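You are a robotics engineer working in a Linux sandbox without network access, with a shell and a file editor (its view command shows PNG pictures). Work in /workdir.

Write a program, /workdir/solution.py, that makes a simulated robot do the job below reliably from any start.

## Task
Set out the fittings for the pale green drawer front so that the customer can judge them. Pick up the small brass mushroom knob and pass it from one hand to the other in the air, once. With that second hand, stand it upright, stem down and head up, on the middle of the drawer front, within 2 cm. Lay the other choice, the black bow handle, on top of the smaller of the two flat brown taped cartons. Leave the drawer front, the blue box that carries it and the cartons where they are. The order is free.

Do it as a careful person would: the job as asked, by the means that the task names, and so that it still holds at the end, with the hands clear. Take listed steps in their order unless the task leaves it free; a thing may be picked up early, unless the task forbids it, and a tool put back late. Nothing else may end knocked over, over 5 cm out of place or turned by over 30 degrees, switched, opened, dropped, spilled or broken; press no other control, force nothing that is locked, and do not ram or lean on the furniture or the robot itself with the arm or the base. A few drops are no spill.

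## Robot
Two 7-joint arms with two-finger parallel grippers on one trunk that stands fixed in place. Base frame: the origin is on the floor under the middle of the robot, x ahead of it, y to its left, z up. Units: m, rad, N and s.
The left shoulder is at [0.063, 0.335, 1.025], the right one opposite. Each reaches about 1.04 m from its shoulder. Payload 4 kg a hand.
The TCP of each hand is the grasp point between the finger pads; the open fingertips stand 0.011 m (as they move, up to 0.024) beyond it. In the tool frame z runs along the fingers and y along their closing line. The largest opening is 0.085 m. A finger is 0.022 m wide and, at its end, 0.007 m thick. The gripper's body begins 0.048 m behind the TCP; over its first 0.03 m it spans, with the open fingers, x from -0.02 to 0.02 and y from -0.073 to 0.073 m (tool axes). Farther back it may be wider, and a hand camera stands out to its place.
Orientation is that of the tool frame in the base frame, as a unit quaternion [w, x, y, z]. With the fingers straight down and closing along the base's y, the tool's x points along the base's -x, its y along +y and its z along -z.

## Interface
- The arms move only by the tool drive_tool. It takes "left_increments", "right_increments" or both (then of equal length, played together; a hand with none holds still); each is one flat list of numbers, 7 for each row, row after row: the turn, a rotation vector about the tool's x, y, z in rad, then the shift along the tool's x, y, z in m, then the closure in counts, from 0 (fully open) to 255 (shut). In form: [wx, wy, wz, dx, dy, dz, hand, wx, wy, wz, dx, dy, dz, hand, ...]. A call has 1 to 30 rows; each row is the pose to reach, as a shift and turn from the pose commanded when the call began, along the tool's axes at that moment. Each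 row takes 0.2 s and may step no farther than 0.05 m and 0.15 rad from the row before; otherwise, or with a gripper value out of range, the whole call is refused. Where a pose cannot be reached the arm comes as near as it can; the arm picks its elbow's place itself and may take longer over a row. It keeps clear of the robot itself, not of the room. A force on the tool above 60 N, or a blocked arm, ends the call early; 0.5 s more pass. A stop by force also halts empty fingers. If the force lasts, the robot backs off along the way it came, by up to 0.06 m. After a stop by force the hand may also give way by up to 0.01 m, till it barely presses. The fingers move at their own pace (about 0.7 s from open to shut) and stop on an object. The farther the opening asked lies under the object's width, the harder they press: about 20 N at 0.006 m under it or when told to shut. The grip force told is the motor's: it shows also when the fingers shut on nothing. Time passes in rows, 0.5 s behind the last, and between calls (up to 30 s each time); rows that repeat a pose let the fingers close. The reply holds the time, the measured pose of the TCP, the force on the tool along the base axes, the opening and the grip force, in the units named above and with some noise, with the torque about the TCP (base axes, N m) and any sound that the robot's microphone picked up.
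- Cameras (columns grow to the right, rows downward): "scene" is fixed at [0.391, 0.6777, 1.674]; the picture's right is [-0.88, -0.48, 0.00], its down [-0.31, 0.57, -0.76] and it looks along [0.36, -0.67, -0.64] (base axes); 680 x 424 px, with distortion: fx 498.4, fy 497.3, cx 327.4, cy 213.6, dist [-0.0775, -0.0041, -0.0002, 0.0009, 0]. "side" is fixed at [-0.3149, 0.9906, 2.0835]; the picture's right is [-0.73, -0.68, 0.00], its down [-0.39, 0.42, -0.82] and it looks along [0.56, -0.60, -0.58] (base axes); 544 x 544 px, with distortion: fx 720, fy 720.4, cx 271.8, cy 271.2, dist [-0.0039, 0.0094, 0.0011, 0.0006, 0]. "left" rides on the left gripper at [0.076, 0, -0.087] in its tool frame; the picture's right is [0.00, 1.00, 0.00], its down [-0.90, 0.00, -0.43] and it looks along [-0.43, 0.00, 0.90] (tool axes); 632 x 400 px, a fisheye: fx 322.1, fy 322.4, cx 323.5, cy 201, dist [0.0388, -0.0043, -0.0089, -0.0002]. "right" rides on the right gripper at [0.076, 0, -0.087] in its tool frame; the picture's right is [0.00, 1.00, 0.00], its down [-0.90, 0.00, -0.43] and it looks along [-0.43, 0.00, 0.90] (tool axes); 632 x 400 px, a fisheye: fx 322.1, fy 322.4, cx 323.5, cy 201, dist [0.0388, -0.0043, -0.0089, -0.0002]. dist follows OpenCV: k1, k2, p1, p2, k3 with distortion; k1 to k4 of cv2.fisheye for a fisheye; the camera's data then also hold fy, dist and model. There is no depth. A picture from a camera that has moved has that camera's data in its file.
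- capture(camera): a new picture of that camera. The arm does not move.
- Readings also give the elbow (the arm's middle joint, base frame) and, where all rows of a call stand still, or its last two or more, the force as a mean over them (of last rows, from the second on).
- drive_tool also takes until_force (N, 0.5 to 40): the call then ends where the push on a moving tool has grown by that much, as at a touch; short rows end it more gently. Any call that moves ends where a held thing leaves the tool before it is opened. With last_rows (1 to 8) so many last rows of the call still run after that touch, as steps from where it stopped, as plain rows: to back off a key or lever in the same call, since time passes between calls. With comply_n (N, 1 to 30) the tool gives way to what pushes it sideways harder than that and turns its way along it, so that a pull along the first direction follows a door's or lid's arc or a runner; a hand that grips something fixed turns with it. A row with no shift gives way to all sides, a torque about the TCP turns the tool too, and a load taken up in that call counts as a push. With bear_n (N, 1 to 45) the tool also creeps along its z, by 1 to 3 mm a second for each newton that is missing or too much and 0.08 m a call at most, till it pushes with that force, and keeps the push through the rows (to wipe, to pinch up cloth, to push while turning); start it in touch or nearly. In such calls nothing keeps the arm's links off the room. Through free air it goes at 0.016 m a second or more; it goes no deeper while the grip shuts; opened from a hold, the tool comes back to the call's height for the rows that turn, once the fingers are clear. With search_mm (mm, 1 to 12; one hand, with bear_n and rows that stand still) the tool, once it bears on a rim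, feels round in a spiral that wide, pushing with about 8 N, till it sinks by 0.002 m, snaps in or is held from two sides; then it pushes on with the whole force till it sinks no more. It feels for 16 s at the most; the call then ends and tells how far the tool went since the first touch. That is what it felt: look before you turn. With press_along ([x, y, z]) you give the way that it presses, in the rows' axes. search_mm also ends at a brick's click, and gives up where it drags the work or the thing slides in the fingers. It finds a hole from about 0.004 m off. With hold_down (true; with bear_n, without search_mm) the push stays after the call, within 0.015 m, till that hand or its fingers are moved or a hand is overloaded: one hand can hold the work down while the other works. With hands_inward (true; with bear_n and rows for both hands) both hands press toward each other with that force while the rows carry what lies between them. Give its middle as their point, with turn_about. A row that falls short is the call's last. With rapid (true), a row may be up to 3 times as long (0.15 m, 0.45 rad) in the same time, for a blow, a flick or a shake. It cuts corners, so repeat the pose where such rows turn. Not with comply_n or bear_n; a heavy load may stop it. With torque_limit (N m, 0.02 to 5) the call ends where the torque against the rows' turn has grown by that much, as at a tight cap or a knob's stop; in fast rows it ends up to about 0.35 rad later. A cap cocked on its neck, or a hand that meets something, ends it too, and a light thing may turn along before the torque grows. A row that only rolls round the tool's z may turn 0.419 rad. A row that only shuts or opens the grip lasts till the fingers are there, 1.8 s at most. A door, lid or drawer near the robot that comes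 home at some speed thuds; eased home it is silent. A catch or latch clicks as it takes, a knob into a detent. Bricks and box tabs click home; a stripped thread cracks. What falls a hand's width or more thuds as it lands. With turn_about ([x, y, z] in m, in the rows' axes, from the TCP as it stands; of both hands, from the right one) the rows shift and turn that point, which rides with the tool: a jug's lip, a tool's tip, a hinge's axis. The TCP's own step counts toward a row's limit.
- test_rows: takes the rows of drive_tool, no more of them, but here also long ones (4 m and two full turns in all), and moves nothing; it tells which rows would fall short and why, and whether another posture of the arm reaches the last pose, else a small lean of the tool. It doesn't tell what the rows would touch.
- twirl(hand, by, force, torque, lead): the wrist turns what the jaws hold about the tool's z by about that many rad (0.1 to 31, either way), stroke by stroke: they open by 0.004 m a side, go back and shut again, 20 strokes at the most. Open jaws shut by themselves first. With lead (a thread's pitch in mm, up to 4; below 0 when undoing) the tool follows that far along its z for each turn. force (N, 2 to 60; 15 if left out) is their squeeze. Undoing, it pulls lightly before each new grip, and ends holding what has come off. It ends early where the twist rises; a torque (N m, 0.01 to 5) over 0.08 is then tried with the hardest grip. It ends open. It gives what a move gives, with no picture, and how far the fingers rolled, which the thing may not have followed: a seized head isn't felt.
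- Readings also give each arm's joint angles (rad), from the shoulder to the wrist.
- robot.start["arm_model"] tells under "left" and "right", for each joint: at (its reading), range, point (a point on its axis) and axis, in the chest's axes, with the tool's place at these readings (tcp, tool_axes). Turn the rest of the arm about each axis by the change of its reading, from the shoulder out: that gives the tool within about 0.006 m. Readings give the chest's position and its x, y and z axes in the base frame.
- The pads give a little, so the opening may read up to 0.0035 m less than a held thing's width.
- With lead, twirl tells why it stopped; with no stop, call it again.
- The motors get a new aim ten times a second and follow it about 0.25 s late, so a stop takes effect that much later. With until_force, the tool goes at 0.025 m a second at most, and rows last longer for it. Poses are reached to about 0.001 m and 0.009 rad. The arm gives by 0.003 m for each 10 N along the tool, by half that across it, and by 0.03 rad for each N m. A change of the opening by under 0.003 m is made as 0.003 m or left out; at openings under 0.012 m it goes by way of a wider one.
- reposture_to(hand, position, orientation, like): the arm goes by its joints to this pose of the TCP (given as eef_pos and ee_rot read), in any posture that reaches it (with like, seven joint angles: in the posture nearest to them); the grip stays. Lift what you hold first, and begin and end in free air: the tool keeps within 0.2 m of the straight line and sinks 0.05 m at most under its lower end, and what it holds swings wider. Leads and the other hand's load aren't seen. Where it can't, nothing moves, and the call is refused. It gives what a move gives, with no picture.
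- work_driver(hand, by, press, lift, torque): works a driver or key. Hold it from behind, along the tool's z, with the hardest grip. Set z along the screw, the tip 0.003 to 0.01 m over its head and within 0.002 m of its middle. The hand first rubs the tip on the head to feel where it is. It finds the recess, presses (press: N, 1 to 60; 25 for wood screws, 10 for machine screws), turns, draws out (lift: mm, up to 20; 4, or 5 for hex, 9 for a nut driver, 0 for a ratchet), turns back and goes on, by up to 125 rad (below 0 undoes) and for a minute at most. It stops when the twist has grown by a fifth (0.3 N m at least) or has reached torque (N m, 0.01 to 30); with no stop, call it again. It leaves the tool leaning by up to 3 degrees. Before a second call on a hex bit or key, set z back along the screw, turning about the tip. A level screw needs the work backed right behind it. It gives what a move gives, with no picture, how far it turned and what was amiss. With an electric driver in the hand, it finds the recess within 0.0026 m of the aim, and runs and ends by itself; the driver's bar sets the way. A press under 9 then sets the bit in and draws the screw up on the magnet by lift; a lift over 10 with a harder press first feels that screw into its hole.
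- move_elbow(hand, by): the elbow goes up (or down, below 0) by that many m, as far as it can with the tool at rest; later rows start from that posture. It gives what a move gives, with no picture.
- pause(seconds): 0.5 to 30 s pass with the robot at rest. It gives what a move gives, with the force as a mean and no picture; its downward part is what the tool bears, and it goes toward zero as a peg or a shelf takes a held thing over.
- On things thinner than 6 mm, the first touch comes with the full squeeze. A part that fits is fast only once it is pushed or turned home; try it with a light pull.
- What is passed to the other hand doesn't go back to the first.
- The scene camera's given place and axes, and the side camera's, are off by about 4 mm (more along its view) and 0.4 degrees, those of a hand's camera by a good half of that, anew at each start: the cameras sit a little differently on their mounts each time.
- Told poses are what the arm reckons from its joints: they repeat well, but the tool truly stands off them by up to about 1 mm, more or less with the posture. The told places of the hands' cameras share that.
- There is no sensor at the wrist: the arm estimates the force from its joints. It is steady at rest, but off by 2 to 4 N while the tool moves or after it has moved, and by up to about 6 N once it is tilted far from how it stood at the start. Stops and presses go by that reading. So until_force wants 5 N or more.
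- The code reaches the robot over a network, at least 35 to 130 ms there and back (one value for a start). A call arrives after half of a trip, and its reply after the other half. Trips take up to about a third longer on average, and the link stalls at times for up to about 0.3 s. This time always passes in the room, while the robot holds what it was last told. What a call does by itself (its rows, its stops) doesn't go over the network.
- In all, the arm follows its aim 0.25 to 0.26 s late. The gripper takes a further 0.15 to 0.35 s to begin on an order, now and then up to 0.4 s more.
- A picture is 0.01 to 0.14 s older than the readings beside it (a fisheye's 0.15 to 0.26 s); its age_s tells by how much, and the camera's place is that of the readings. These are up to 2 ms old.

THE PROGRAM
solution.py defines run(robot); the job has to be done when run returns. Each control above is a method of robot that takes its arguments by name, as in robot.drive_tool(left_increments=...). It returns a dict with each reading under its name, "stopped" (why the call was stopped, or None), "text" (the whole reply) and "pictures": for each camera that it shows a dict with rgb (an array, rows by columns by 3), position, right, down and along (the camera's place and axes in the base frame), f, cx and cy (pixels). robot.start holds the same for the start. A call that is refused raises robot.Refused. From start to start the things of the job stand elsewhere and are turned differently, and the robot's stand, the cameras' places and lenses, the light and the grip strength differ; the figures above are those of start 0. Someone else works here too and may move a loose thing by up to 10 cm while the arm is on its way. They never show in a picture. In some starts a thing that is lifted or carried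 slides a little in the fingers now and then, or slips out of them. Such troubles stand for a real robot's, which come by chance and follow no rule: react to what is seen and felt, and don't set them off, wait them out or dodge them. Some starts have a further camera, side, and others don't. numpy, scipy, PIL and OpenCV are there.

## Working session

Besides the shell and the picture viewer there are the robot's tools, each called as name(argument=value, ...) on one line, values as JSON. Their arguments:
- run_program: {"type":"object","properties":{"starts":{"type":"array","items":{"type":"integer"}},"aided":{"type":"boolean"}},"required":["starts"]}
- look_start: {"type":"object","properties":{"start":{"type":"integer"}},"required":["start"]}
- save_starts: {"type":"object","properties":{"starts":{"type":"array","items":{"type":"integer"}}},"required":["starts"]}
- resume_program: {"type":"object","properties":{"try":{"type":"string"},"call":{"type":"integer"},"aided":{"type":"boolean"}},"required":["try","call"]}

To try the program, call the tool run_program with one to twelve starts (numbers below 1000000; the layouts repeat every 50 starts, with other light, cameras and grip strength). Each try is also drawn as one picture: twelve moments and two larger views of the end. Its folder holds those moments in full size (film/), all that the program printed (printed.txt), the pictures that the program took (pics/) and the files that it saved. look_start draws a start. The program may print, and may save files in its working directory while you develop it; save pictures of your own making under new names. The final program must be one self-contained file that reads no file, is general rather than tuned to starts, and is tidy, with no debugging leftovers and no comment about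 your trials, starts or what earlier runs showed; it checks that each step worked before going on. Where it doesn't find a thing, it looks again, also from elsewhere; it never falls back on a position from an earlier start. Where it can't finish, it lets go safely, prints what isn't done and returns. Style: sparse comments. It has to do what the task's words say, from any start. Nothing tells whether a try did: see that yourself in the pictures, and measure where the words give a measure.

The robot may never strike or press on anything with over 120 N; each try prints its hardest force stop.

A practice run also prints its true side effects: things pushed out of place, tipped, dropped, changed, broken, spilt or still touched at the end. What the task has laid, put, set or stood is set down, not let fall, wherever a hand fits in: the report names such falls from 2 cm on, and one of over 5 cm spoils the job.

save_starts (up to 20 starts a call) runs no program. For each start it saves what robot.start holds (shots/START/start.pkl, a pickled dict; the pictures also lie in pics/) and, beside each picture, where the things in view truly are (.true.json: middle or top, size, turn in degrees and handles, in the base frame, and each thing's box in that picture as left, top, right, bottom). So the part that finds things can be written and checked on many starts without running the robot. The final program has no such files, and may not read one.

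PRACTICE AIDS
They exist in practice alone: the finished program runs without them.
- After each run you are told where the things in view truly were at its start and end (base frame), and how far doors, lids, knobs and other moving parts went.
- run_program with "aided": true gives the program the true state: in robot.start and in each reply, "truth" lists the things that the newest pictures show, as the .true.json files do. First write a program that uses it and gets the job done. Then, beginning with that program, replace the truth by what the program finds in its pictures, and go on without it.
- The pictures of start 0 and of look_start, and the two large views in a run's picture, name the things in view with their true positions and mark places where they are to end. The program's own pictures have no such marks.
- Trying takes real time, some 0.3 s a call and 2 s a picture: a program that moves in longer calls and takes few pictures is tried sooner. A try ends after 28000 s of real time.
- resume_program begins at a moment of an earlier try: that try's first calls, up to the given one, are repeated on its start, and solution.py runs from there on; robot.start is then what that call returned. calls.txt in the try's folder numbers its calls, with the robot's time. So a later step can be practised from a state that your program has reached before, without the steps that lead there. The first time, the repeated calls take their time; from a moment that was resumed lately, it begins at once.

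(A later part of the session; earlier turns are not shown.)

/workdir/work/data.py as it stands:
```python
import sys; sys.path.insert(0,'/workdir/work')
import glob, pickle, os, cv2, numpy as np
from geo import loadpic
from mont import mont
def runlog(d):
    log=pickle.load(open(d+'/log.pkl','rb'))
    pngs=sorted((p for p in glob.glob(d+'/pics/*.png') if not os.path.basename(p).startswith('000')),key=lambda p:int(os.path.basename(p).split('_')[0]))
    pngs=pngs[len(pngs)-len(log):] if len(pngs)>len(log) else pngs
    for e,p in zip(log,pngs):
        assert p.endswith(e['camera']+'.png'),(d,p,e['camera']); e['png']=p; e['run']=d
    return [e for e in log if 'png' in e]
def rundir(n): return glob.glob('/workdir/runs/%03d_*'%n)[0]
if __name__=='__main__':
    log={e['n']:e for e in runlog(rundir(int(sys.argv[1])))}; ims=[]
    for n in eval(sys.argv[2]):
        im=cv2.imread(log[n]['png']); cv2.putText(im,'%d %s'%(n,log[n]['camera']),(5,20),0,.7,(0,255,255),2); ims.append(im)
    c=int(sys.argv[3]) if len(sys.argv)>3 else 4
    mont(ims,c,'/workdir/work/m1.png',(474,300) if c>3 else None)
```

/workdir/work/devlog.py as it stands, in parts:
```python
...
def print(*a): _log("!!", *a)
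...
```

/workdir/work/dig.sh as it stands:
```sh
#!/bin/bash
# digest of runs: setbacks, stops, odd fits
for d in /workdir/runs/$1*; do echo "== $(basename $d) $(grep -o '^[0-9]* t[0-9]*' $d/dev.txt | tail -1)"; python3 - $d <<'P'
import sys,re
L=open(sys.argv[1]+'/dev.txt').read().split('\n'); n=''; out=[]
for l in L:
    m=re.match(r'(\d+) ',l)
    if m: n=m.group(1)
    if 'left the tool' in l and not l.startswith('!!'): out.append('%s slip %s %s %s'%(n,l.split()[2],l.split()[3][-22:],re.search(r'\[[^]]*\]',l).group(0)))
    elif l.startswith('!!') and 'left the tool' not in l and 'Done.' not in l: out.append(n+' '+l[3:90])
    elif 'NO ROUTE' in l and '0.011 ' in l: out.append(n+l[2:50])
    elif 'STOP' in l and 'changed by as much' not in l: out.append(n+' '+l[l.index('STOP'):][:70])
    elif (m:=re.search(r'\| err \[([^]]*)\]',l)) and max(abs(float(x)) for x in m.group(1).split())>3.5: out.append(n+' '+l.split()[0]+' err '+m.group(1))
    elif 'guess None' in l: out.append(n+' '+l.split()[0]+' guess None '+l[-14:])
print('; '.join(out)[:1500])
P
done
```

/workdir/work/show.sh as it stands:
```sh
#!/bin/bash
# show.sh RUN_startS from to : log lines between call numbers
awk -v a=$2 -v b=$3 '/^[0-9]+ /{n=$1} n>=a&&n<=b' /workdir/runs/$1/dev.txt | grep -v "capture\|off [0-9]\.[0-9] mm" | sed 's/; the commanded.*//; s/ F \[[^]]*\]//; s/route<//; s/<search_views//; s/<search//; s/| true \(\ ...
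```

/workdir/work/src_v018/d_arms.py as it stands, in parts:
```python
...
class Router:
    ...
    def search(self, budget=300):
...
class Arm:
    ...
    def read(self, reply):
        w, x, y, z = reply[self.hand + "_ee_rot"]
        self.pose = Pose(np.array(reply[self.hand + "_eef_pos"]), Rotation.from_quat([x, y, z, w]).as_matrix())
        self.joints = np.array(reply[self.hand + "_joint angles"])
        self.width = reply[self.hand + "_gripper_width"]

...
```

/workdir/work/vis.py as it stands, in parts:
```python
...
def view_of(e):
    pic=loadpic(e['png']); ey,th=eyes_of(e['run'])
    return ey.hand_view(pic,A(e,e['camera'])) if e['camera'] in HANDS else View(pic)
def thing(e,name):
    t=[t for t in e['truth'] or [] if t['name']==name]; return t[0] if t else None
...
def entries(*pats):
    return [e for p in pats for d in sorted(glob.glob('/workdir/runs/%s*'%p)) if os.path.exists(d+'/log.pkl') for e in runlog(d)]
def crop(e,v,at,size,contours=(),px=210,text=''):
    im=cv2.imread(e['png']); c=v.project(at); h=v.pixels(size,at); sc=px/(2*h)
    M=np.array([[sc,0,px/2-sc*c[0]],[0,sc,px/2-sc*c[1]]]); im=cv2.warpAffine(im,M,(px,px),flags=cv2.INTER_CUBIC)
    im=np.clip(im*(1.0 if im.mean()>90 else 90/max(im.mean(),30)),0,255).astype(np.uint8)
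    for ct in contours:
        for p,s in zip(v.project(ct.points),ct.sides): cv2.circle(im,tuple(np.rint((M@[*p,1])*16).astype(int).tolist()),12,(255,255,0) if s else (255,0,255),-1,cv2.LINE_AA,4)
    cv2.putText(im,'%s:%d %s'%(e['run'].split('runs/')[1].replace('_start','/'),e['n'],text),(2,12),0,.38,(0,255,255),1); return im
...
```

run_program(starts=[23,1,16,39,30,31,33,34,35,36,37,38], aided=true)

```text
start 23: the program ran to its end; ended at 245 s after 141 calls; force stops 0; side effects: none; picture: runs/018_start23/film.png
truly, at the start (base frame, m): brass knob middle [0.776, 0.51, 0.988], turned -10.0 degrees; drawer front middle [0.82, 0.33, 1.058], turned 0.0 degrees; bow handle middle [0.775, -0.466, 0.876], turned -128.0 degrees; runner kit carton middle [0.858, 0.347, 0.947], turned -90.0 degrees
truly, at the end (base frame, m): brass knob middle [0.812, 0.325, 1.08], turned -56.0 degrees; drawer front middle [0.82, 0.33, 1.058], turned 0.0 degrees; bow handle middle [0.866, 0.145, 0.981], turned -169.0 degrees; runner kit carton middle [0.858, 0.347, 0.947], turned -90.0 degrees
truly, parts that move: lunch box lid turns from 0 (shut) to 105 (open) degrees: -0 at the start, -0 to -0 on the way, -0 at the end; oven mode dial turns from 0 (shut) to 120 (open) degrees: 0 at the start, 0 to 0 on the way, 0 at the end; hood filter flap turns from 0 (shut) to 70 (open) degrees: 0 at the start, 0 to 0 on the way, 0 at the end
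['Setback: the grip on the handle failed', 'Done.']

start 1: the program ran to its end; ended at 223 s after 129 calls; force stops 0; side effects: none; picture: runs/018_start1/film.png
truly, at the start (base frame, m): brass knob middle [0.808, 0.469, 0.988], turned -35.0 degrees; drawer front middle [0.77, 0.28, 1.058], turned 0.0 degrees; bow handle middle [0.749, -0.508, 0.876], turned -175.0 degrees; runner kit carton middle [0.808, 0.297, 0.947], turned -90.0 degrees
truly, at the end (base frame, m): brass knob middle [0.762, 0.278, 1.08], turned -70.0 degrees; drawer front middle [0.77, 0.28, 1.058], turned 0.0 degrees; bow handle middle [0.81, 0.095, 0.981], turned -170.0 degrees; runner kit carton middle [0.808, 0.297, 0.947], turned -89.0 degrees; lunch box lid middle [0.787, 0.28, 1.042], turned to -0.0 degrees (shut 0.0, open 105.0)
truly, parts that move: lunch box lid turns from 0 (shut) to 105 (open) degrees: -0 at the start, -0 to -0 on the way, -0 at the end; hood filter flap turns from 0 (shut) to 70 (open) degrees: 0 at the start, 0 to 0 on the way, 0 at the end
['Setback: right hand: stopped in row 4 (right hand): the h', 'Setback: right hand: stopped in row 12 (right hand): the ', 'Done.']

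start 16: the program ran to its end; ended at 1018 s after 487 calls; force stops 0; side effects: none; picture: runs/018_start16/film.png
truly, at the start (base frame, m): brass knob middle [0.856, 0.488, 0.988], turned -25.0 degrees; drawer front middle [0.77, 0.28, 1.058], turned 0.0 degrees; bow handle middle [0.511, -0.58, 0.876], turned 165.0 degrees; runner kit carton middle [0.808, 0.297, 0.947], turned -90.0 degrees
truly, at the end (base frame, m): brass knob middle [0.764, 0.275, 1.08], turned -59.0 degrees; drawer front middle [0.769, 0.28, 1.058], turned 0.0 degrees; bow handle middle [0.723, -0.049, 0.886], turned -164.0 degrees; runner kit carton middle [0.808, 0.297, 0.947], turned -90.0 degrees; lunch box lid middle [0.787, 0.28, 1.042], turned to -0.0 degrees (shut 0.0, open 105.0)
truly, parts that move: lunch box lid turns from 0 (shut) to 105 (open) degrees: -0 at the start, -0 to -0 on the way, -0 at the end; oven temperature dial turns from 0 (shut) to 270 (open) degrees: 0 at the start, 0 to 0 on the way, 0 at the end; oven mode dial turns from 0 (shut) to 120 (open) degrees: 0 at the start, 0 to 0 on the way, 0 at the end; hood filter flap turns from 0 (shut) to 70 (open) degrees: 0 at the start, 0 to 0 on the way, 0 at the end
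['Setback: right hand: stopped in row 4 (right hand): the h', 'Setback: right hand: stopped in row 15 (right hand): the ', 'Setback: the handle is out of reach', 'Setback: the handle is not where it was', 'Setback: the handle is not where it was', 'Setback: the handle was not found', 'Setback: the handle was not found', 'Setback: the handle was not found', 'Setback: the handle was not found', 'Setback: the handle was not found', 'Setback: left hand: stopped in row 9 (left hand): the hel', 'Not done: the handle does not lie on the small carton.']

start 39: the program ran to its end; ended at 224 s after 106 calls; force stops 0; side effects: none; picture: runs/018_start39/film.png
truly, at the start (base frame, m): brass knob middle [0.966, 0.365, 0.988], turned -7.0 degrees; drawer front middle [0.82, 0.23, 1.058], turned 0.0 degrees; bow handle middle [0.574, -0.356, 0.876], turned 84.0 degrees; runner kit carton middle [0.858, 0.247, 0.947], turned -90.0 degrees
truly, at the end (base frame, m): brass knob middle [0.816, 0.223, 1.08], turned -38.0 degrees; drawer front middle [0.822, 0.227, 1.058], turned 1.0 degrees; bow handle middle [0.853, 0.044, 0.981], turned 15.0 degrees; runner kit carton middle [0.858, 0.247, 0.947], turned -90.0 degrees
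truly, parts that move: lunch box lid turns from 0 (shut) to 105 (open) degrees: -0 at the start, -0 to -0 on the way, -0 at the end; oven mode dial turns from 0 (shut) to 120 (open) degrees: 0 at the start, 0 to 0 on the way, 0 at the end; oven temperature dial turns from 0 (shut) to 270 (open) degrees: 0 at the start, 0 to 0 on the way, 0 at the end; hood filter flap turns from 0 (shut) to 70 (open) degrees: 0 at the start, 0 to 0 on the way, 0 at the end
['Done.']

start 30: the program ran to its end; ended at 229 s after 102 calls; force stops 0; side effects: none; picture: runs/018_start30/film.png
truly, at the start (base frame, m): brass knob middle [0.908, 0.268, 0.988], turned 106.0 degrees; drawer front middle [0.82, 0.13, 1.058], turned 0.0 degrees; bow handle middle [0.587, -0.701, 0.876], turned 130.0 degrees; runner kit carton middle [0.858, 0.147, 0.947], turned -90.0 degrees
truly, at the end (base frame, m): brass knob middle [0.812, 0.126, 1.08], turned 146.0 degrees; drawer front middle [0.82, 0.13, 1.058], turned 0.0 degrees; bow handle middle [0.859, -0.055, 0.981], turned -170.0 degrees; runner kit carton middle [0.858, 0.147, 0.947], turned -89.0 degrees
truly, parts that move: lunch box lid turns from 0 (shut) to 105 (open) degrees: -0 at the start, -0 to -0 on the way, -0 at the end; oven temperature dial turns from 0 (shut) to 270 (open) degrees: 0 at the start, 0 to 0 on the way, 0 at the end
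['Done.']

start 31: the program ran to its end; ended at 188 s after 94 calls; force stops 0; side effects: none; picture: runs/018_start31/film.png
truly, at the start (base frame, m): brass knob middle [0.845, 0.34, 0.988], turned -10.0 degrees; drawer front middle [0.77, 0.08, 1.058], turned 0.0 degrees; bow handle middle [0.716, -0.522, 0.876], turned -106.0 degrees; runner kit carton middle [0.808, 0.097, 0.947], turned -90.0 degrees
truly, at the end (base frame, m): brass knob middle [0.763, 0.076, 1.08], turned -45.0 degrees; drawer front middle [0.77, 0.08, 1.058], turned 0.0 degrees; bow handle middle [0.811, -0.107, 0.981], turned 16.0 degrees; runner kit carton middle [0.808, 0.097, 0.947], turned -90.0 degrees
truly, parts that move: lunch box lid turns from 0 (shut) to 105 (open) degrees: -0 at the start, -0 to -0 on the way, -0 at the end
['Done.']

start 33: the program ran to its end; ended at 200 s after 96 calls; force stops 0; side effects: none; picture: runs/018_start33/film.png
truly, at the start (base frame, m): brass knob middle [0.883, 0.383, 0.988], turned -2.0 degrees; drawer front middle [0.82, 0.18, 1.058], turned 0.0 degrees; bow handle middle [0.568, -0.31, 0.876], turned -55.0 degrees; runner kit carton middle [0.858, 0.197, 0.947], turned -90.0 degrees
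truly, at the end (base frame, m): brass knob middle [0.815, 0.174, 1.08], turned -3.0 degrees; drawer front middle [0.82, 0.18, 1.058], turned 0.0 degrees; bow handle middle [0.857, -0.009, 0.981], turned 11.0 degrees; runner kit carton middle [0.858, 0.197, 0.947], turned -89.0 degrees
truly, parts that move: lunch box lid turns from 0 (shut) to 105 (open) degrees: -0 at the start, -0 to -0 on the way, -0 at the end; oven temperature dial turns from 0 (shut) to 270 (open) degrees: 0 at the start, 0 to 0 on the way, 0 at the end; oven mode dial turns from 0 (shut) to 120 (open) degrees: 0 at the start, 0 to 0 on the way, 0 at the end
['Setback: the handle is not where it was', 'Setback: left hand: stopped in row 8 (left hand): the hel', 'Done.']

start 34: the program ran to its end; ended at 194 s after 99 calls; force stops 0; side effects: none; picture: runs/018_start34/film.png
truly, at the start (base frame, m): brass knob middle [0.807, 0.364, 0.988], turned -52.0 degrees; drawer front middle [0.87, 0.13, 1.058], turned 0.0 degrees; bow handle middle [0.744, -0.378, 0.876], turned 103.0 degrees; runner kit carton middle [0.908, 0.147, 0.947], turned -90.0 degrees
truly, at the end (base frame, m): brass knob middle [0.861, 0.128, 1.08], turned -94.0 degrees; drawer front middle [0.87, 0.13, 1.058], turned 0.0 degrees; bow handle middle [0.917, -0.057, 0.981], turned -162.0 degrees; runner kit carton middle [0.908, 0.147, 0.947], turned -89.0 degrees
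truly, parts that move: lunch box lid turns from 0 (shut) to 105 (open) degrees: -0 at the start, -0 to -0 on the way, -0 at the end; oven mode dial turns from 0 (shut) to 120 (open) degrees: 0 at the start, 0 to 0 on the way, 0 at the end; oven temperature dial turns from 0 (shut) to 270 (open) degrees: 0 at the start, 0 to 0 on the way, 0 at the end; hood filter flap turns from 0 (shut) to 70 (open) degrees: 0 at the start, 0 to 0 on the way, 0 at the end
['Done.']

start 35: the program ran to its end; ended at 193 s after 97 calls; force stops 0; side effects: none; picture: runs/018_start35/film.png
truly, at the start (base frame, m): brass knob middle [0.769, 0.321, 0.988], turned 92.0 degrees; drawer front middle [0.82, 0.13, 1.058], turned 0.0 degrees; bow handle middle [0.485, -0.429, 0.876], turned 137.0 degrees; runner kit carton middle [0.858, 0.147, 0.947], turned -90.0 degrees
truly, at the end (base frame, m): brass knob middle [0.812, 0.127, 1.08], turned 58.0 degrees; drawer front middle [0.82, 0.13, 1.058], turned 0.0 degrees; bow handle middle [0.861, -0.057, 0.981], turned -160.0 degrees; runner kit carton middle [0.858, 0.147, 0.947], turned -90.0 degrees
truly, parts that move: lunch box lid turns from 0 (shut) to 105 (open) degrees: -0 at the start, -0 to -0 on the way, -0 at the end; oven mode dial turns from 0 (shut) to 120 (open) degrees: 0 at the start, 0 to 0 on the way, 0 at the end; oven temperature dial turns from 0 (shut) to 270 (open) degrees: 0 at the start, 0 to 0 on the way, 0 at the end
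['Done.']

start 36: the program ran to its end; ended at 203 s after 97 calls; force stops 0; side effects: none; picture: runs/018_start36/film.png
truly, at the start (base frame, m): brass knob middle [0.926, 0.362, 0.988], turned -120.0 degrees; drawer front middle [0.82, 0.13, 1.058], turned 0.0 degrees; bow handle middle [0.694, -0.434, 0.876], turned 160.0 degrees; runner kit carton middle [0.858, 0.147, 0.947], turned -90.0 degrees
truly, at the end (base frame, m): brass knob middle [0.811, 0.126, 1.08], turned -150.0 degrees; drawer front middle [0.82, 0.13, 1.058], turned 0.0 degrees; bow handle middle [0.859, -0.067, 0.981], turned -171.0 degrees; runner kit carton middle [0.858, 0.147, 0.947], turned -90.0 degrees
truly, parts that move: lunch box lid turns from 0 (shut) to 105 (open) degrees: -0 at the start, -0 to -0 on the way, -0 at the end; oven mode dial turns from 0 (shut) to 120 (open) degrees: 0 at the start, 0 to 0 on the way, 0 at the end
['Setback: left hand: stopped in row 9 (left hand): the hel', 'Done.']

start 37: the program ran to its end; ended at 189 s after 95 calls; force stops 0; side effects: none; picture: runs/018_start37/film.png
truly, at the start (base frame, m): brass knob middle [0.92, 0.343, 0.988], turned -17.0 degrees; drawer front middle [0.82, 0.18, 1.058], turned 0.0 degrees; bow handle middle [0.785, -0.344, 0.876], turned 3.0 degrees; runner kit carton middle [0.858, 0.197, 0.947], turned -90.0 degrees
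truly, at the end (base frame, m): brass knob middle [0.814, 0.176, 1.08], turned -40.0 degrees; drawer front middle [0.82, 0.18, 1.058], turned 0.0 degrees; bow handle middle [0.859, -0.01, 0.981], turned 11.0 degrees; runner kit carton middle [0.858, 0.197, 0.947], turned -90.0 degrees
truly, parts that move: lunch box lid turns from 0 (shut) to 105 (open) degrees: -0 at the start, -0 to -0 on the way, -0 at the end; oven mode dial turns from 0 (shut) to 120 (open) degrees: 0 at the start, 0 to 0 on the way, 0 at the end; oven temperature dial turns from 0 (shut) to 270 (open) degrees: 0 at the start, 0 to 0 on the way, 0 at the end
['Done.']

start 38: the program ran to its end; ended at 221 s after 113 calls; force stops 0; side effects: none; picture: runs/018_start38/film.png
truly, at the start (base frame, m): brass knob middle [0.834, 0.235, 0.988], turned -161.0 degrees; drawer front middle [0.87, 0.08, 1.058], turned 0.0 degrees; bow handle middle [0.544, -0.591, 0.876], turned 7.0 degrees; runner kit carton middle [0.908, 0.097, 0.947], turned -90.0 degrees
truly, at the end (base frame, m): brass knob middle [0.861, 0.077, 1.08], turned 174.0 degrees; drawer front middle [0.87, 0.08, 1.058], turned 0.0 degrees; bow handle middle [0.906, -0.112, 0.981], turned 14.0 degrees; runner kit carton middle [0.908, 0.097, 0.947], turned -90.0 degrees
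truly, parts that move: lunch box lid turns from 0 (shut) to 105 (open) degrees: -0 at the start, -0 to -0 on the way, -0 at the end; oven mode dial turns from 0 (shut) to 120 (open) degrees: 0 at the start, 0 to 0 on the way, 0 at the end; hood filter flap turns from 0 (shut) to 70 (open) degrees: 0 at the start, 0 to 0 on the way, 0 at the end
['Setback: right hand: stopped in row 14 (right hand): the ', 'Done.']
```

```bash
cd /workdir; cp -r src work/src_v018; work/dig.sh 018 | cut -c1-700; work/show.sh 018_start16 10 75 | cut -c1-210 | head -120
```

```text
== 018_start1 129 t223
29 slip R route<go<carry [0.757, -0.303, 0.948]; 44 slip R route<go<carry [0.779, -0.087, 0.974]; 78 spot_held_knob err  1.2 -0.9  4.5
== 018_start16 487 t1018
11 spot_handle err -0.2  3.6  0. ; 29 slip R route<go<carry [0.522, -0.526, 0.922]; 46 slip R route<go<carry [0.55, -0.46, 0.932]; 61 slip R route<go<carry [0.566, -0.412, 0.935]; 79 slip R route<go<carry [0.723, 0.008, 1.035]; 84 spot_handle err   5.5  -3.4 -10. ; 86 spot_handle guess None  [[0.53 1.  ]]; 89 spot_handle err  19.1  -8.5 -10. ; 91 spot_handle err 21.2 67.  40. ; 91 Setback: the handle is out of reach; 94 spot_handle err   5.8  -5.2 -10. ; 96 spot_handle guess None  [[0.24 1.  ]]; 101 spot_handle err  -4.7   6.5 -10. ; 103 spot_handle guess None  [[0.49 0.96]]; 103 Setback: the handle is not where it was; 106 spot_handle err   2.2  -0.7 -10. ; 108 spot_handle guess None  [[0.6
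== 018_start23 141 t245
18 NO ROUTE right 0.011 spacing 0.692 t3.1; 41 Setback: the grip on the handle failed
== 018_start30 102 t229
11 spot_handle err 4.5 1.3 0. 
== 018_start31 94 t188
9 spot_knob err 3.3 4.9 0. ; 10 spot_handle err 5.  9.2 0. 
== 018_start33 96 t200
17 spot_handle guess None  [[0.08 0.87]]; 17 Setback: the handle is not where it was; 53 slip L route<go<carry [0.723, 0.404, 1.027]
== 018_start34 99 t194
10 spot_handle err  7.  -7.1  0. 
== 018_start35 97 t193

== 018_start36 97 t203
45 spot_held_knob err 1.  0.4 4.3; 47 slip L route<go<carry [0.743, 0.372, 1.023]
== 018_start37 95 t188
44 spot_held_knob err  0.6 -0.1  3.8; 62 spot_held_knob err -3.7  0.1 -4.1
== 018_start38 113 t221
30 slip R route<go<carry [0.701, -0.374, 0.981]
== 018_start39 106 t224
9 spot_knob err 10.1  6.5 -0.5
   spot_handle  None T[0.511, -0.58, 0.876] tilt 0 yaw 165.0 [[0.59 1.  ]]
   spot_handle  at [ 0.511 -0.576  0.876] yaw 165 | err [-0.2  3.6  0. ] T[0.511, -0.58, 0.876] tilt 0 yaw 165.0 [[1.56 0.84]]
12 t29 L rest<go 6 [0.472, 0.399, 1.305] q [-0.1, -0.4, 0.0, 1.8, -0.0, 0.7, 0.0] w85.3   cpu 2.1
13 t31 R go<look_at 6 [0.617, -0.416, 1.225] q [-0.1, 0.1, 0.0, 1.4, -0.0, 0.9, 0.0] w85.3   
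14 t33 R go<look_at 4 [0.543, -0.468, 1.135] q [-0.2, 0.1, 0.1, 1.6, -0.0, 0.9, 0.0] w85.3   
15 t35 R go<look_at 4 [0.471, -0.521, 1.046] q [-0.3, 0.1, 0.1, 1.8, -0.0, 0.9, 0.0] w85.3   
16 t36 R go<look_at 2 [0.452, -0.534, 1.025] q [-0.3, 0.1, 0.2, 1.8, -0.0, 0.9, 0.1] w85.3   
   spot_handle  at [ 0.511 -0.579  0.876] yaw 164 | err [0.5 0.7 0. ] T[0.511, -0.58, 0.876] tilt 0 yaw 165.0 [[1.42 1.  ]]
18 t40 R jaws<pick 1 [0.453, -0.534, 1.025] q [-0.3, 0.1, 0.2, 1.8, -0.0, 0.9, 0.1] w41.3   cpu 1.7
19 t42 R go<pick 3 [0.474, -0.556, 0.958] q [-0.7, 0.2, -0.1, 2.1, -0.4, 0.4, 0.7] w41.3   
20 t43 R go<pick 1 [0.474, -0.556, 0.958] q [-0.7, 0.2, -0.1, 2.1, -0.4, 0.4, 0.7] w41.3   
   spot_handle guess at [ 0.511 -0.579  0.876] yaw 165 | err [0.5 1.  0. ] T[0.511, -0.58, 0.876] tilt 0 yaw 165.0 [[1.33 1.  ]]
22 t45 R line<pick 5 [0.492, -0.562, 0.924] q [-0.7, 0.3, -0.2, 2.1, -0.4, 0.3, 0.7] w41.3   
   spot_handle guess at [ 0.511 -0.579  0.876] yaw 165 | err [0.1 0.5 0. ] T[0.511, -0.58, 0.876] tilt 0 yaw 165.0 [[1.3 1. ]]
24 t47 R touch<reach<pick 9 [0.507, -0.566, 0.898] q [-0.7, 0.4, -0.2, 2.1, -0.4, 0.2, 0.7] w41.3   
   spot_handle guess at [ 0.511 -0.58   0.876] yaw 165 | err [-0.   0.2  0. ] T[0.511, -0.58, 0.876] tilt 0 yaw 165.0 [[1.38 0.73]]
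26 t49 R jaws<grip<pick 1 [0.507, -0.566, 0.898] q [-0.7, 0.4, -0.2, 2.1, -0.4, 0.2, 0.7] w8.9   
27 t50 R grip<pick 2 [0.507, -0.566, 0.898] q [-0.7, 0.4, -0.2, 2.1, -0.4, 0.2, 0.7] w8.9   
28 t52 R line<carry<lay_handle 5 [0.507, -0.566, 0.916] q [-0.7, 0.4, -0.1, 2.1, -0.4, 0.2, 0.7] w8.9   
29 t53 R go<carry 2 [0.522, -0.526, 0.922] q [-0.6, 0.3, -0.1, 2.1, -0.4, 0.2, 0.6] w0.0 STOP stopped in row 2 (right hand): the held thing left the tool
!! Setback: right hand: stopped in row 2 (right hand): the held thing left the tool
31 t56 R jaws<look_at 1 [0.522, -0.526, 0.922] q [-0.6, 0.3, -0.1, 2.1, -0.4, 0.2, 0.6] w44.0   
32 t58 R go<look_at 3 [0.478, -0.507, 1.008] q [-0.3, 0.2, 0.2, 1.9, -0.1, 0.7, 0.1] w44.0   
33 t59 R go<look_at 2 [0.462, -0.5, 1.036] q [-0.2, 0.1, 0.2, 1.8, -0.0, 0.9, 0.0] w44.0   
   spot_handle  at [ 0.515 -0.57   0.876] yaw 164 | err [0.2 1.  0. ] T[0.515, -0.571, 0.876] tilt 0 yaw 164.0 [[1.43 1.  ]]
35 t62 R go<pick 3 [0.477, -0.546, 0.959] q [-0.6, 0.2, -0.0, 2.1, -0.4, 0.4, 0.6] w41.3   cpu 1.7
36 t63 R go<pick 1 [0.477, -0.546, 0.959] q [-0.6, 0.2, -0.0, 2.1, -0.4, 0.4, 0.6] w41.3   
   spot_handle guess at [ 0.515 -0.57   0.876] yaw 164 | err [0.3 1.2 0. ] T[0.515, -0.571, 0.876] tilt 0 yaw 164.0 [[1.38 1.  ]]
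38 t65 R line<pick 6 [0.497, -0.552, 0.924] q [-0.6, 0.3, -0.1, 2.1, -0.4, 0.3, 0.6] w41.3   
   spot_handle guess at [ 0.515 -0.57   0.876] yaw 164 | err [0.2 0.7 0. ] T[0.515, -0.571, 0.876] tilt 0 yaw 164.0 [[1.38 1.  ]]
40 t68 R touch<reach<pick 9 [0.511, -0.557, 0.898] q [-0.6, 0.4, -0.1, 2.1, -0.4, 0.2, 0.7] w41.3   
   spot_handle guess at [ 0.515 -0.57   0.876] yaw 164 | err [-0.2  0.7  0. ] T[0.515, -0.571, 0.876] tilt 0 yaw 164.0 [[1.25 0.77]]
42 t69 R jaws<grip<pick 1 [0.511, -0.557, 0.898] q [-0.6, 0.4, -0.1, 2.1, -0.4, 0.2, 0.7] w9.2   
43 t70 R grip<pick 2 [0.511, -0.557, 0.898] q [-0.7, 0.4, -0.1, 2.1, -0.4, 0.2, 0.7] w9.2   
44 t72 R line<carry<lay_handle 5 [0.51, -0.557, 0.916] q [-0.6, 0.4, -0.1, 2.1, -0.4, 0.2, 0.6] w8.9   
45 t74 R go<carry 2 [0.526, -0.518, 0.923] q [-0.5, 0.3, -0.0, 2.1, -0.4, 0.2, 0.5] w8.9   
46 t75 R go<carry 3 [0.55, -0.46, 0.932] q [-0.2, 0.3, 0.1, 2.0, -0.3, 0.3, 0.4] w0.0 STOP stopped in row 3 (right hand): the held thing left the tool
!! Setback: right hand: stopped in row 3 (right hand): the held thing left the tool
48 t78 R jaws<look_at 1 [0.55, -0.46, 0.932] q [-0.2, 0.3, 0.1, 2.0, -0.3, 0.3, 0.4] w43.5   
49 t79 R go<look_at 4 [0.488, -0.443, 1.036] q [-0.0, 0.1, 0.3, 1.8, -0.0, 0.9, 0.1] w43.5   
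50 t80 R go<look_at 1 [0.488, -0.443, 1.036] q [-0.0, 0.1, 0.3, 1.8, -0.0, 0.9, 0.1] w43.5   
   spot_handle  at [ 0.543 -0.5    0.876] yaw 167 | err [0.1 1.3 0. ] T[0.543, -0.501, 0.876] tilt 0 yaw 168.0 [[1.46 1.  ]]
52 t84 R go<pick 4 [0.504, -0.479, 0.958] q [-0.3, 0.2, 0.1, 2.1, -0.3, 0.3, 0.4] w43.5   cpu 1.7
   spot_handle guess at [ 0.543 -0.5    0.876] yaw 168 | err [-0.   1.3  0. ] T[0.543, -0.501, 0.876] tilt 0 yaw 168.0 [[1.35 1.  ]]
54 t86 R line<pick 5 [0.523, -0.484, 0.924] q [-0.4, 0.3, 0.0, 2.1, -0.4, 0.2, 0.5] w43.5   
   spot_handle guess at [ 0.543 -0.5    0.876] yaw 167 | err [-0.1  0.8  0. ] T[0.543, -0.501, 0.876] tilt 0 yaw 168.0 [[1.38 1.  ]]
56 t88 R touch<reach<pick 9 [0.538, -0.488, 0.898] q [-0.4, 0.4, -0.0, 2.1, -0.4, 0.1, 0.5] w43.5   
   spot_handle guess at [ 0.543 -0.501  0.876] yaw 168 | err [0.5 0.5 0. ] T[0.543, -0.501, 0.876] tilt 0 yaw 168.0 [[1.19 0.79]]
58 t90 R jaws<grip<pick 1 [0.538, -0.488, 0.898] q [-0.4, 0.4, -0.0, 2.1, -0.4, 0.1, 0.5] w8.9   
59 t91 R grip<pick 2 [0.538, -0.488, 0.898] q [-0.4, 0.4, -0.0, 2.1, -0.4, 0.1, 0.5] w8.9   
60 t93 R line<carry<lay_handle 5 [0.538, -0.487, 0.916] q [-0.4, 0.3, 0.0, 2.1, -0.4, 0.2, 0.5] w8.9   
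61 t95 R go<carry 4 [0.566, -0.412, 0.935] q [-0.0, 0.3, 0.2, 2.0, -0.3, 0.3, 0.3] w0.0 STOP stopped in row 4 (right hand): the held thing left the tool
!! Setback: right hand: stopped in row 4 (right hand): the held thing left the tool
63 t98 R jaws<look_at 1 [0.566, -0.412, 0.935] q [-0.0, 0.3, 0.2, 2.0, -0.3, 0.3, 0.3] w44.0   
64 t100 R go<look_at 5 [0.494, -0.442, 1.03] q [-0.5, 0.2, -0.0, 1.8, -0.3, 0.9, 1.0] w44.0   
65 t100 R go<look_at 1 [0.495, -0.443, 1.029] q [-0.5, 0.2, -0.0, 1.8, -0.3, 0.9, 1.0] w44.0   
   spot_handle  at [ 0.553 -0.466  0.876] yaw 172 | err [-0.7  1.5  0. ] T[0.554, -0.468, 0.876] tilt 0 yaw 173.0 [[1.46 1.  ]]
67 t104 R go<pick 3 [0.505, -0.446, 0.986] q [-0.4, 0.2, 0.0, 2.0, -0.4, 0.6, 0.7] w41.3   cpu 1.7
68 t106 R go<pick 3 [0.512, -0.449, 0.958] q [-0.3, 0.2, 0.1, 2.1, -0.3, 0.3, 0.5] w41.3   
   spot_handle guess at [ 0.554 -0.467  0.876] yaw 172 | err [0.4 0.8 0. ] T[0.554, -0.468, 0.876] tilt 0 yaw 173.0 [[1.41 1.  ]]
70 t108 R line<pick 6 [0.533, -0.453, 0.924] q [-0.3, 0.3, -0.0, 2.1, -0.4, 0.2, 0.5] w41.3   
   spot_handle guess at [ 0.554 -0.468  0.876] yaw 172 | err [-0.1  0.3  0. ] T[0.554, -0.468, 0.876] tilt 0 yaw 173.0 [[1.39 1.  ]]
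72 t110 R touch<reach<pick 9 [0.547, -0.456, 0.897] q [-0.4, 0.4, -0.1, 2.1, -0.4, 0.1, 0.5] w41.3   
   spot_handle guess at [ 0.554 -0.468  0.876] yaw 172 | err [0.2 0.1 0. ] T[0.554, -0.468, 0.876] tilt 0 yaw 173.0 [[1.31 0.79]]
74 t112 R jaws<grip<pick 1 [0.547, -0.456, 0.897] q [-0.4, 0.4, -0.1, 2.1, -0.4, 0.1, 0.5] w8.9   
75 t113 R grip<pick 2 [0.547, -0.456, 0.897] q [-0.4, 0.4, -0.1, 2.1, -0.4, 0.1, 0.5] w8.9   
```

View /workdir/runs/018_start16/film.png

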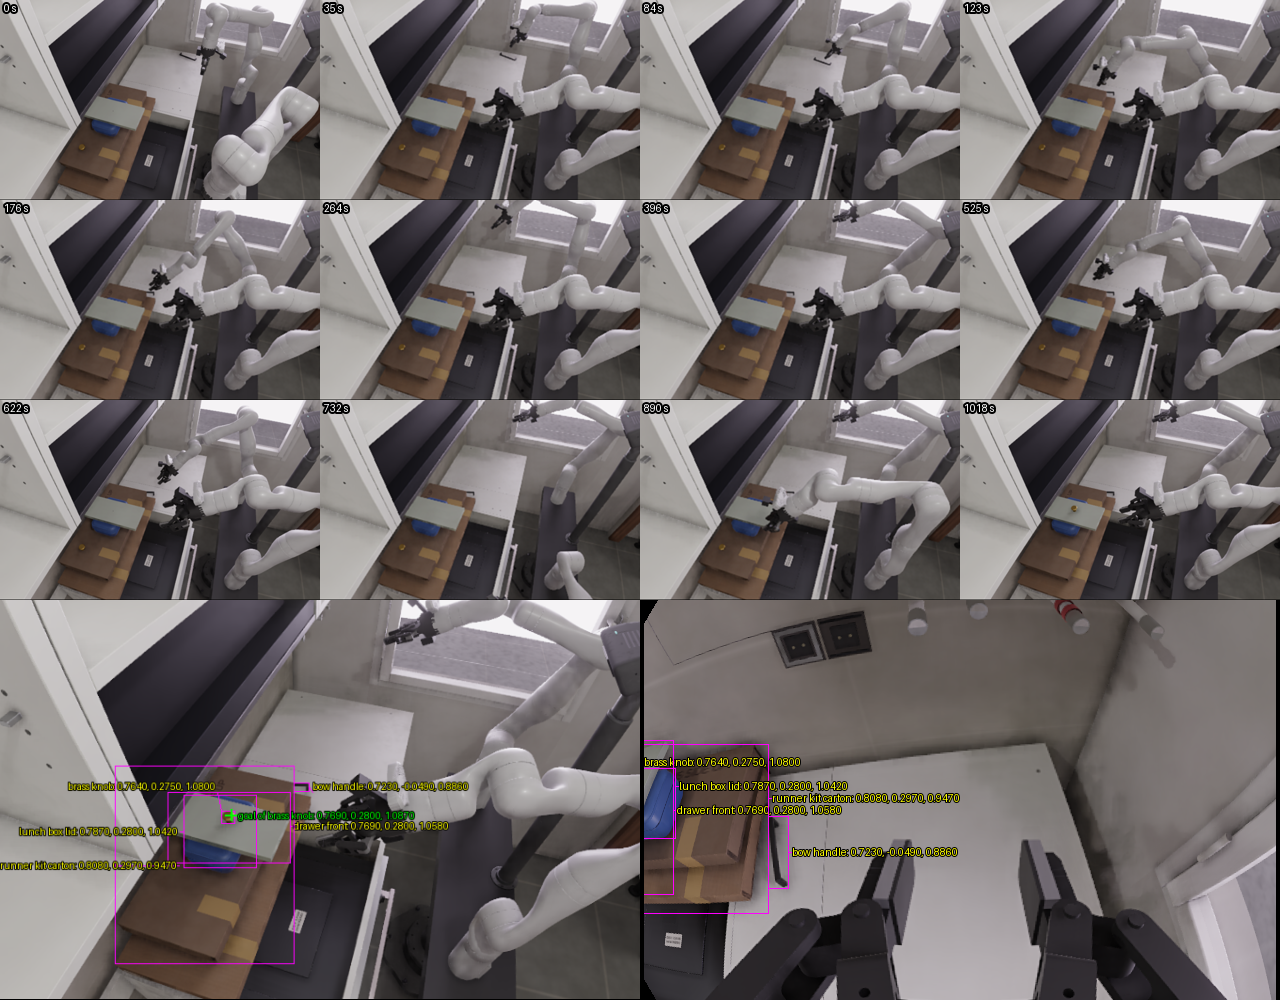

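```bash
cd /workdir; work/show.sh 018_start16 76 110 | cut -c1-230 | head -60; cd work; cat > t33.py <<'E'
from vis import *
es=[e for e in entries('018_start16') if 80<e['n']<125 and e['camera']=='right' and thing(e,'bow handle')]
print(thing(es[0],'bow handle'))
ims=[crop(e,view_of(e),np.array(thing(e,'bow handle')['centre']),.13,px=300) for e in es[:8]]
cv2.imwrite('/tmp/m.png',np.vstack([np.hstack(ims[:4]),np.hstack(ims[4:8])]))
E
python3 t33.py
```

```text
76 t115 R line<carry<lay_handle 5 [0.547, -0.456, 0.916] q [-0.3, 0.3, -0.0, 2.1, -0.4, 0.2, 0.5] w8.9   
77 t117 R go<carry 4 [0.577, -0.379, 0.935] q [0.0, 0.3, 0.2, 2.0, -0.3, 0.3, 0.3] w8.9   
78 t118 R go<carry 6 [0.621, -0.263, 0.965] q [0.4, 0.4, 0.3, 1.8, -0.1, 0.4, 0.0] w8.9   
79 t122 R go<carry 22 [0.723, 0.008, 1.035] q [0.6, 0.7, 0.3, 1.0, -0.1, 1.0, -0.1] w0.0 STOP stopped in row 15 (right hand): the held thing left the tool
!! Setback: right hand: stopped in row 15 (right hand): the held thing left the tool
81 t125 R jaws<look_at 1 [0.723, 0.008, 1.035] q [0.6, 0.7, 0.3, 1.0, -0.1, 1.0, -0.1] w43.5   
82 t127 R go<look_at 5 [0.595, -0.019, 1.031] q [1.2, 0.4, 0.7, 1.8, 0.2, 0.2, -0.6] w43.5   
   spot_handle  None T[0.723, -0.049, 0.886] tilt 90 yaw -164.0 [[0.86 0.89]]
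   spot_handle  at [ 0.729 -0.052  0.876] yaw 16 | err [  5.5  -3.4 -10. ] T[0.723, -0.049, 0.886] tilt 90 yaw -164.0 [[1.39 0.51]]
85 t133 R go<look_at 4 [0.622, -0.108, 0.992] q [0.4, 0.4, 0.0, 1.8, -0.0, 0.3, 0.0] w43.5   cpu 2.1
   spot_handle  None T[0.723, -0.049, 0.886] tilt 90 yaw -164.0 [[0.54 1.  ]]
   spot_handle guess None T[0.723, -0.049, 0.886] tilt 90 yaw -164.0 [[0.53 1.  ]]
   spot_handle  None T[0.723, -0.049, 0.886] tilt 90 yaw -164.0 [[0.53 1.  ]]
   spot_handle  None T[0.723, -0.049, 0.886] tilt 90 yaw -164.0 [[0.82 1.  ]]
   spot_handle  at [ 0.742 -0.057  0.876] yaw -164 | err [ 19.1  -8.5 -10. ] T[0.723, -0.049, 0.886] tilt 90 yaw -164.0 [[0.9 1. ]]
90 t142 R go<look_at 2 [0.63, -0.092, 0.992] q [0.4, 0.4, 0.0, 1.7, -0.0, 0.4, 0.0] w43.5   cpu 2.0
   spot_handle  at [0.744 0.018 0.926] yaw 1 | err [21.2 67.  40. ] T[0.723, -0.049, 0.886] tilt 90 yaw -164.0 [[0.97 0.71]]
   measured [0.3  0.14] kept err [0.6 2.4]
!! Setback: the handle is out of reach
92 t145 R go<look_at 3 [0.621, -0.055, 1.024] q [0.4, 0.4, -0.0, 1.8, -0.0, 0.1, 0.0] w43.5   cpu 2.5
   spot_handle  None T[0.723, -0.049, 0.886] tilt 90 yaw -164.0 [[0.7 1. ]]
   spot_handle  at [ 0.729 -0.054  0.876] yaw 14 | err [  5.8  -5.2 -10. ] T[0.723, -0.049, 0.886] tilt 90 yaw -164.0 [[1.34 0.51]]
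95 t151 R go<look_at 3 [0.622, -0.109, 0.992] q [0.4, 0.4, -0.0, 1.8, -0.0, 0.3, 0.0] w43.5   cpu 1.9
   spot_handle  None T[0.723, -0.049, 0.886] tilt 90 yaw -164.0 [[0.53 1.  ]]
   spot_handle guess None T[0.723, -0.049, 0.886] tilt 90 yaw -164.0 [[0.24 1.  ]]
   spot_handle  None T[0.723, -0.049, 0.886] tilt 90 yaw -164.0 [[0.54 1.  ]]
   spot_handle  None T[0.723, -0.049, 0.886] tilt 90 yaw -164.0 [[0.83 1.  ]]
   spot_handle  None T[0.723, -0.049, 0.886] tilt 90 yaw -164.0 [[0.85 1.  ]]
100 t160 R go<look_at 8 [0.728, -0.196, 0.978] q [-0.5, 0.9, -0.9, 1.2, -0.1, 0.8, 1.2] w43.5   cpu 1.9
   spot_handle  at [ 0.718 -0.043  0.876] yaw -164 | err [ -4.7   6.5 -10. ] T[0.723, -0.049, 0.886] tilt 90 yaw -164.0 [[1.02 1.  ]]
102 t165 R go<pick 7 [0.652, -0.069, 0.928] q [-0.2, 0.8, -0.8, 2.1, -0.3, -0.6, 0.8] w40.8   cpu 2.3
   spot_handle guess None T[0.723, -0.049, 0.886] tilt 90 yaw -164.0 [[0.49 0.96]]
!! Setback: the handle is not where it was
104 t167 R withdraw<back_off 8 [0.615, -0.092, 0.954] q [-0.3, 0.7, -0.8, 2.2, -0.3, -0.6, 0.7] w40.8   
105 t170 R go<look_at 9 [0.586, 0.016, 0.974] q [0.6, 0.8, -0.6, 1.4, -1.8, -1.3, 1.2] w40.8   
   spot_handle  at [ 0.725 -0.05   0.876] yaw 17 | err [  2.2  -0.7 -10. ] T[0.723, -0.049, 0.886] tilt 90 yaw -164.0 [[0.93 1.  ]]
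   measured [0.3  0.14] kept err [0.6 2.4]
107 t176 R go<pick 8 [0.671, -0.077, 0.946] q [-0.0, 0.7, -0.7, 1.8, -1.5, -0.5, 1.6] w40.8   cpu 2.2
   spot_handle guess None T[0.723, -0.049, 0.886] tilt 90 yaw -164.0 [[0.67 0.85]]
!! Setback: the handle is not where it was
109 t178 R go<look_at 4 [0.62, -0.105, 0.997] q [-0.3, 0.6, -1.1, 1.7, -2.0, -0.7, 2.2] w40.8   
   spot_handle  None T[0.723, -0.049, 0.886] tilt 90 yaw -164.0 [[0.7  0.63]]
{'name': 'bow handle', 'centre': [0.723, -0.049, 0.886], 'size': [0.15, 0.032, 0.012], 'yaw': -164.0, 'tilt': 90, 'foot_top_z': [0.87, 0.902]}
```

View /tmp/m.png

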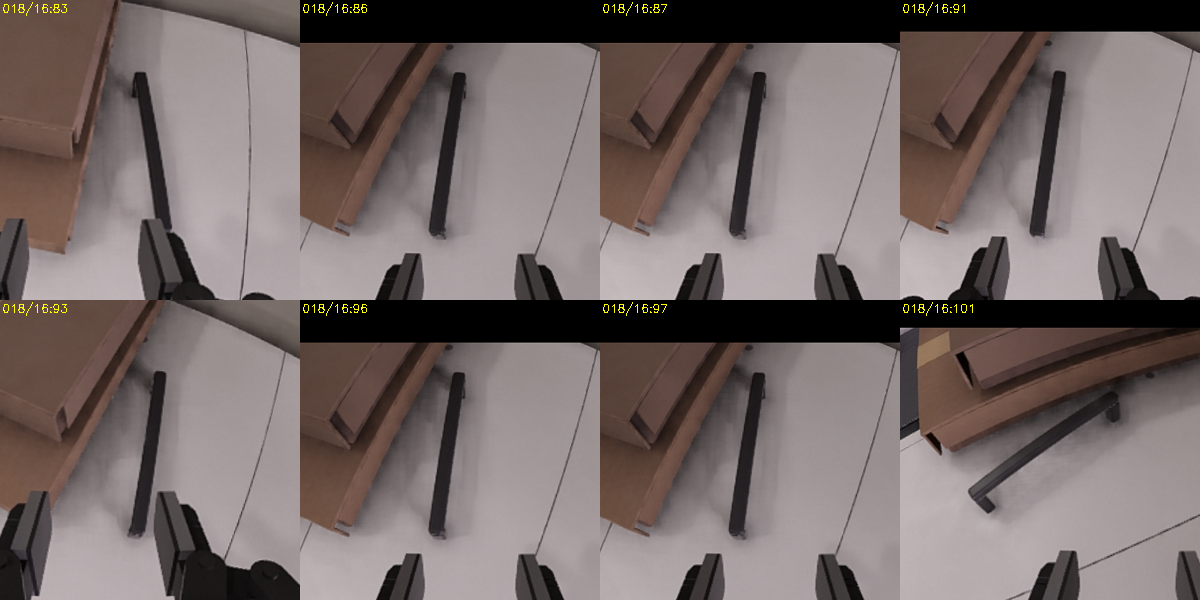

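```bash
cd /workdir; python3 - <<'E'
import re,glob,numpy as np
rows=[];slips=0;runs=0;ks=0
for f in sorted(glob.glob('runs/01[3-8]_*/dev.txt')):
    L=open(f).read().split('\n'); runs+=1
    for a,l in zip(L,L[1:]):
        if 'left the tool' in l and not l.startswith('!!'):
            z=re.search(r'\[([^]]*)\]',l).group(1)
            if ' R ' in l[:14] and float(z.split(',')[1])<0.1 and int(l.split()[0])<90 and 'pass' not in l: slips+=1
            else: ks+=1
        m=re.match(r'\s+spot_handle (guess)? ?at .*err \[([^]]*)\].*\[\[([^]]*)\]\]',l)
        if m and 'look_at' in a and not m.group(1):
            e=np.array(m.group(2).split(),float); s=np.array(m.group(3).split(),float)
            z=float(re.search(r'at \[([^]]*)\]',l).group(1).split()[2])
            if abs(e).max()<4: rows.append((z,*s))
rows=np.array(rows); print(runs,'runs; handle slips~',slips,'other',ks)
for lo,hi in ((.8,.9),(.9,1.1)):
    r=rows[(rows[:,0]>lo)&(rows[:,0]<hi)]; print(len(r),np.percentile(r[:,1],[0,5,25,50,100]),np.percentile(r[:,2],[0,5,25]))
E
cat work/offline.py | head -40; grep -n "def runlog" -A14 work/data.py
```

```text
45 runs; handle slips~ 22 other 9
67 [1.26 1.31 1.36 1.42 1.58] [0.66 1.   1.  ]
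81 [0.97 1.06 1.14 1.18 1.29] [1. 1. 1.]
import sys,time; sys.path.insert(0,'/workdir/work')
from geo import load
exec(open('/workdir/src/a_geometry.py').read()+open('/workdir/src/c_plans.py').read())
np.set_printoptions(linewidth=200,suppress=True,precision=3)
def desc(room,ch,pose,w):
    z=pose.R[:,2]; return 'az%4d dip%3d roll%3d st%.3f gap%4.1f'%(np.degrees(heading(-pose.R[:,1])-np.pi/2+np.pi)%360-180,np.degrees(np.arctan2(-z[2],pose.R[2,0])),np.degrees(np.arcsin(pose.R[2,1])),ch.stretch(pose),1e3*room.gap(pose,w))
def true_handle(t):
    a=level(np.radians(t['yaw'])); n=np.cross(UP,a); return Handle(np.array(t['centre'])-.0115*n,a,n)
if __name__=='__main__':
 for i in eval(sys.argv[1]):
    s,th=load(i); D=th['drawer front']; room=Room(Slab((*D['centre'][:2],FRONT_TOP),np.radians(D['yaw']),FRONT_SIZE,.018)); ch={h:Chain(s,h) for h in HANDS}
    if 'k' in sys.argv[2]:
        K=Knob(np.array(th['brass knob']['centre'])+.009*UP,UP); t0=time.time()
        g,t=('right','left') if i==29 else ('left','right')
        pk=plan_knob_pick(room,ch[g],K,giver_wish); t1=time.time()
        if not pk: print(i,'NO PICK'); continue
        held=knob_in_tool(K,pk[1])
        rg=plan_put_down(room,ch[g],held,K.head,GIVER_STOPS); t2=time.time()
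        ps=plan_pass(room,ch[g],ch[t],-UP); t3=time.time();ps2=plan_pass(room,ch[g],ch[t],UP)
        pl=plan_on_front(room,ch[t],Knob(PASS_HOLD,held_axis(PASS_DIP))); t4=time.time()
        print(i,'K',room.front.local(K.head)[:2],desc(room,ch[g],pk[1],KNOB_JAWS),'| rg',rg and room.front.local(rg.p+rg.R@held.head)[:2],'| pass',[ps and (room.front.local(ps[0].p+ps[0].R@AXIAL_HOLD)[[0,2]]) for ps in (ps,ps2)],'| place',pl and desc(room,ch[t],pl,KNOB_JAWS),pl and '%.0f'%(1e3*np.linalg.norm(room.front.local(pl.p+pl.R@PASS_HOLD)[:2])),'t',np.diff([t0,t1,t2,t3,t4]).round(0),flush=True)
    if 'h' in sys.argv[2]:
        H=true_handle(th['bow handle']); t0=time.time(); c=ch['right']
        pk=plan_handle_pick(room,c,H); t1=time.time()
        if not pk: print(i,'NO HANDLE PICK', H.bar, np.degrees(wrapped(heading(H.along)-c.bearing(H.bar),np.pi)), np.linalg.norm((H.bar-c.shoulder)[:2])); continue
        held=handle_in_tool(H,pk[1]); pl=plan_laying(room,c,held,room.small,free_spots(room,room.small,.03,.015)); t2=time.time()
        print(i,'H r%.2f rel%4d'%(np.linalg.norm((H.bar-c.shoulder)[:2]),np.degrees(wrapped(heading(H.along)-c.bearing(H.bar),np.pi))),desc(room,c,pk[1],HANDLE_JAWS),'| lay',pl and (desc(room,c,pl[1],HANDLE_JAWS),room.front.local(pl[1].p)[:2],round(pl[0],1)),np.diff([t0,t1,t2]).round(0),flush=True)
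5:def runlog(d):
6-    log=pickle.load(open(d+'/log.pkl','rb'))
7-    pngs=sorted((p for p in glob.glob(d+'/pics/*.png') if not os.path.basename(p).startswith('000')),key=lambda p:int(os.path.basename(p).split('_')[0]))
8-    pngs=pngs[len(pngs)-len(log):] if len(pngs)>len(log) else pngs
9-    for e,p in zip(log,pngs):
10-        assert p.endswith(e['camera']+'.png'),(d,p,e['camera']); e['png']=p; e['run']=d
11-    return [e for e in log if 'png' in e]
12-def rundir(n): return glob.glob('/workdir/runs/%03d_*'%n)[0]
13-if __name__=='__main__':
14-    log={e['n']:e for e in runlog(rundir(int(sys.argv[1])))}; ims=[]
15-    for n in eval(sys.argv[2]):
16-        im=cv2.imread(log[n]['png']); cv2.putText(im,'%d %s'%(n,log[n]['camera']),(5,20),0,.7,(0,255,255),2); ims.append(im)
17-    c=int(sys.argv[3]) if len(sys.argv)>3 else 4
18-    mont(ims,c,'/workdir/work/m1.png',(474,300) if c>3 else None)
```

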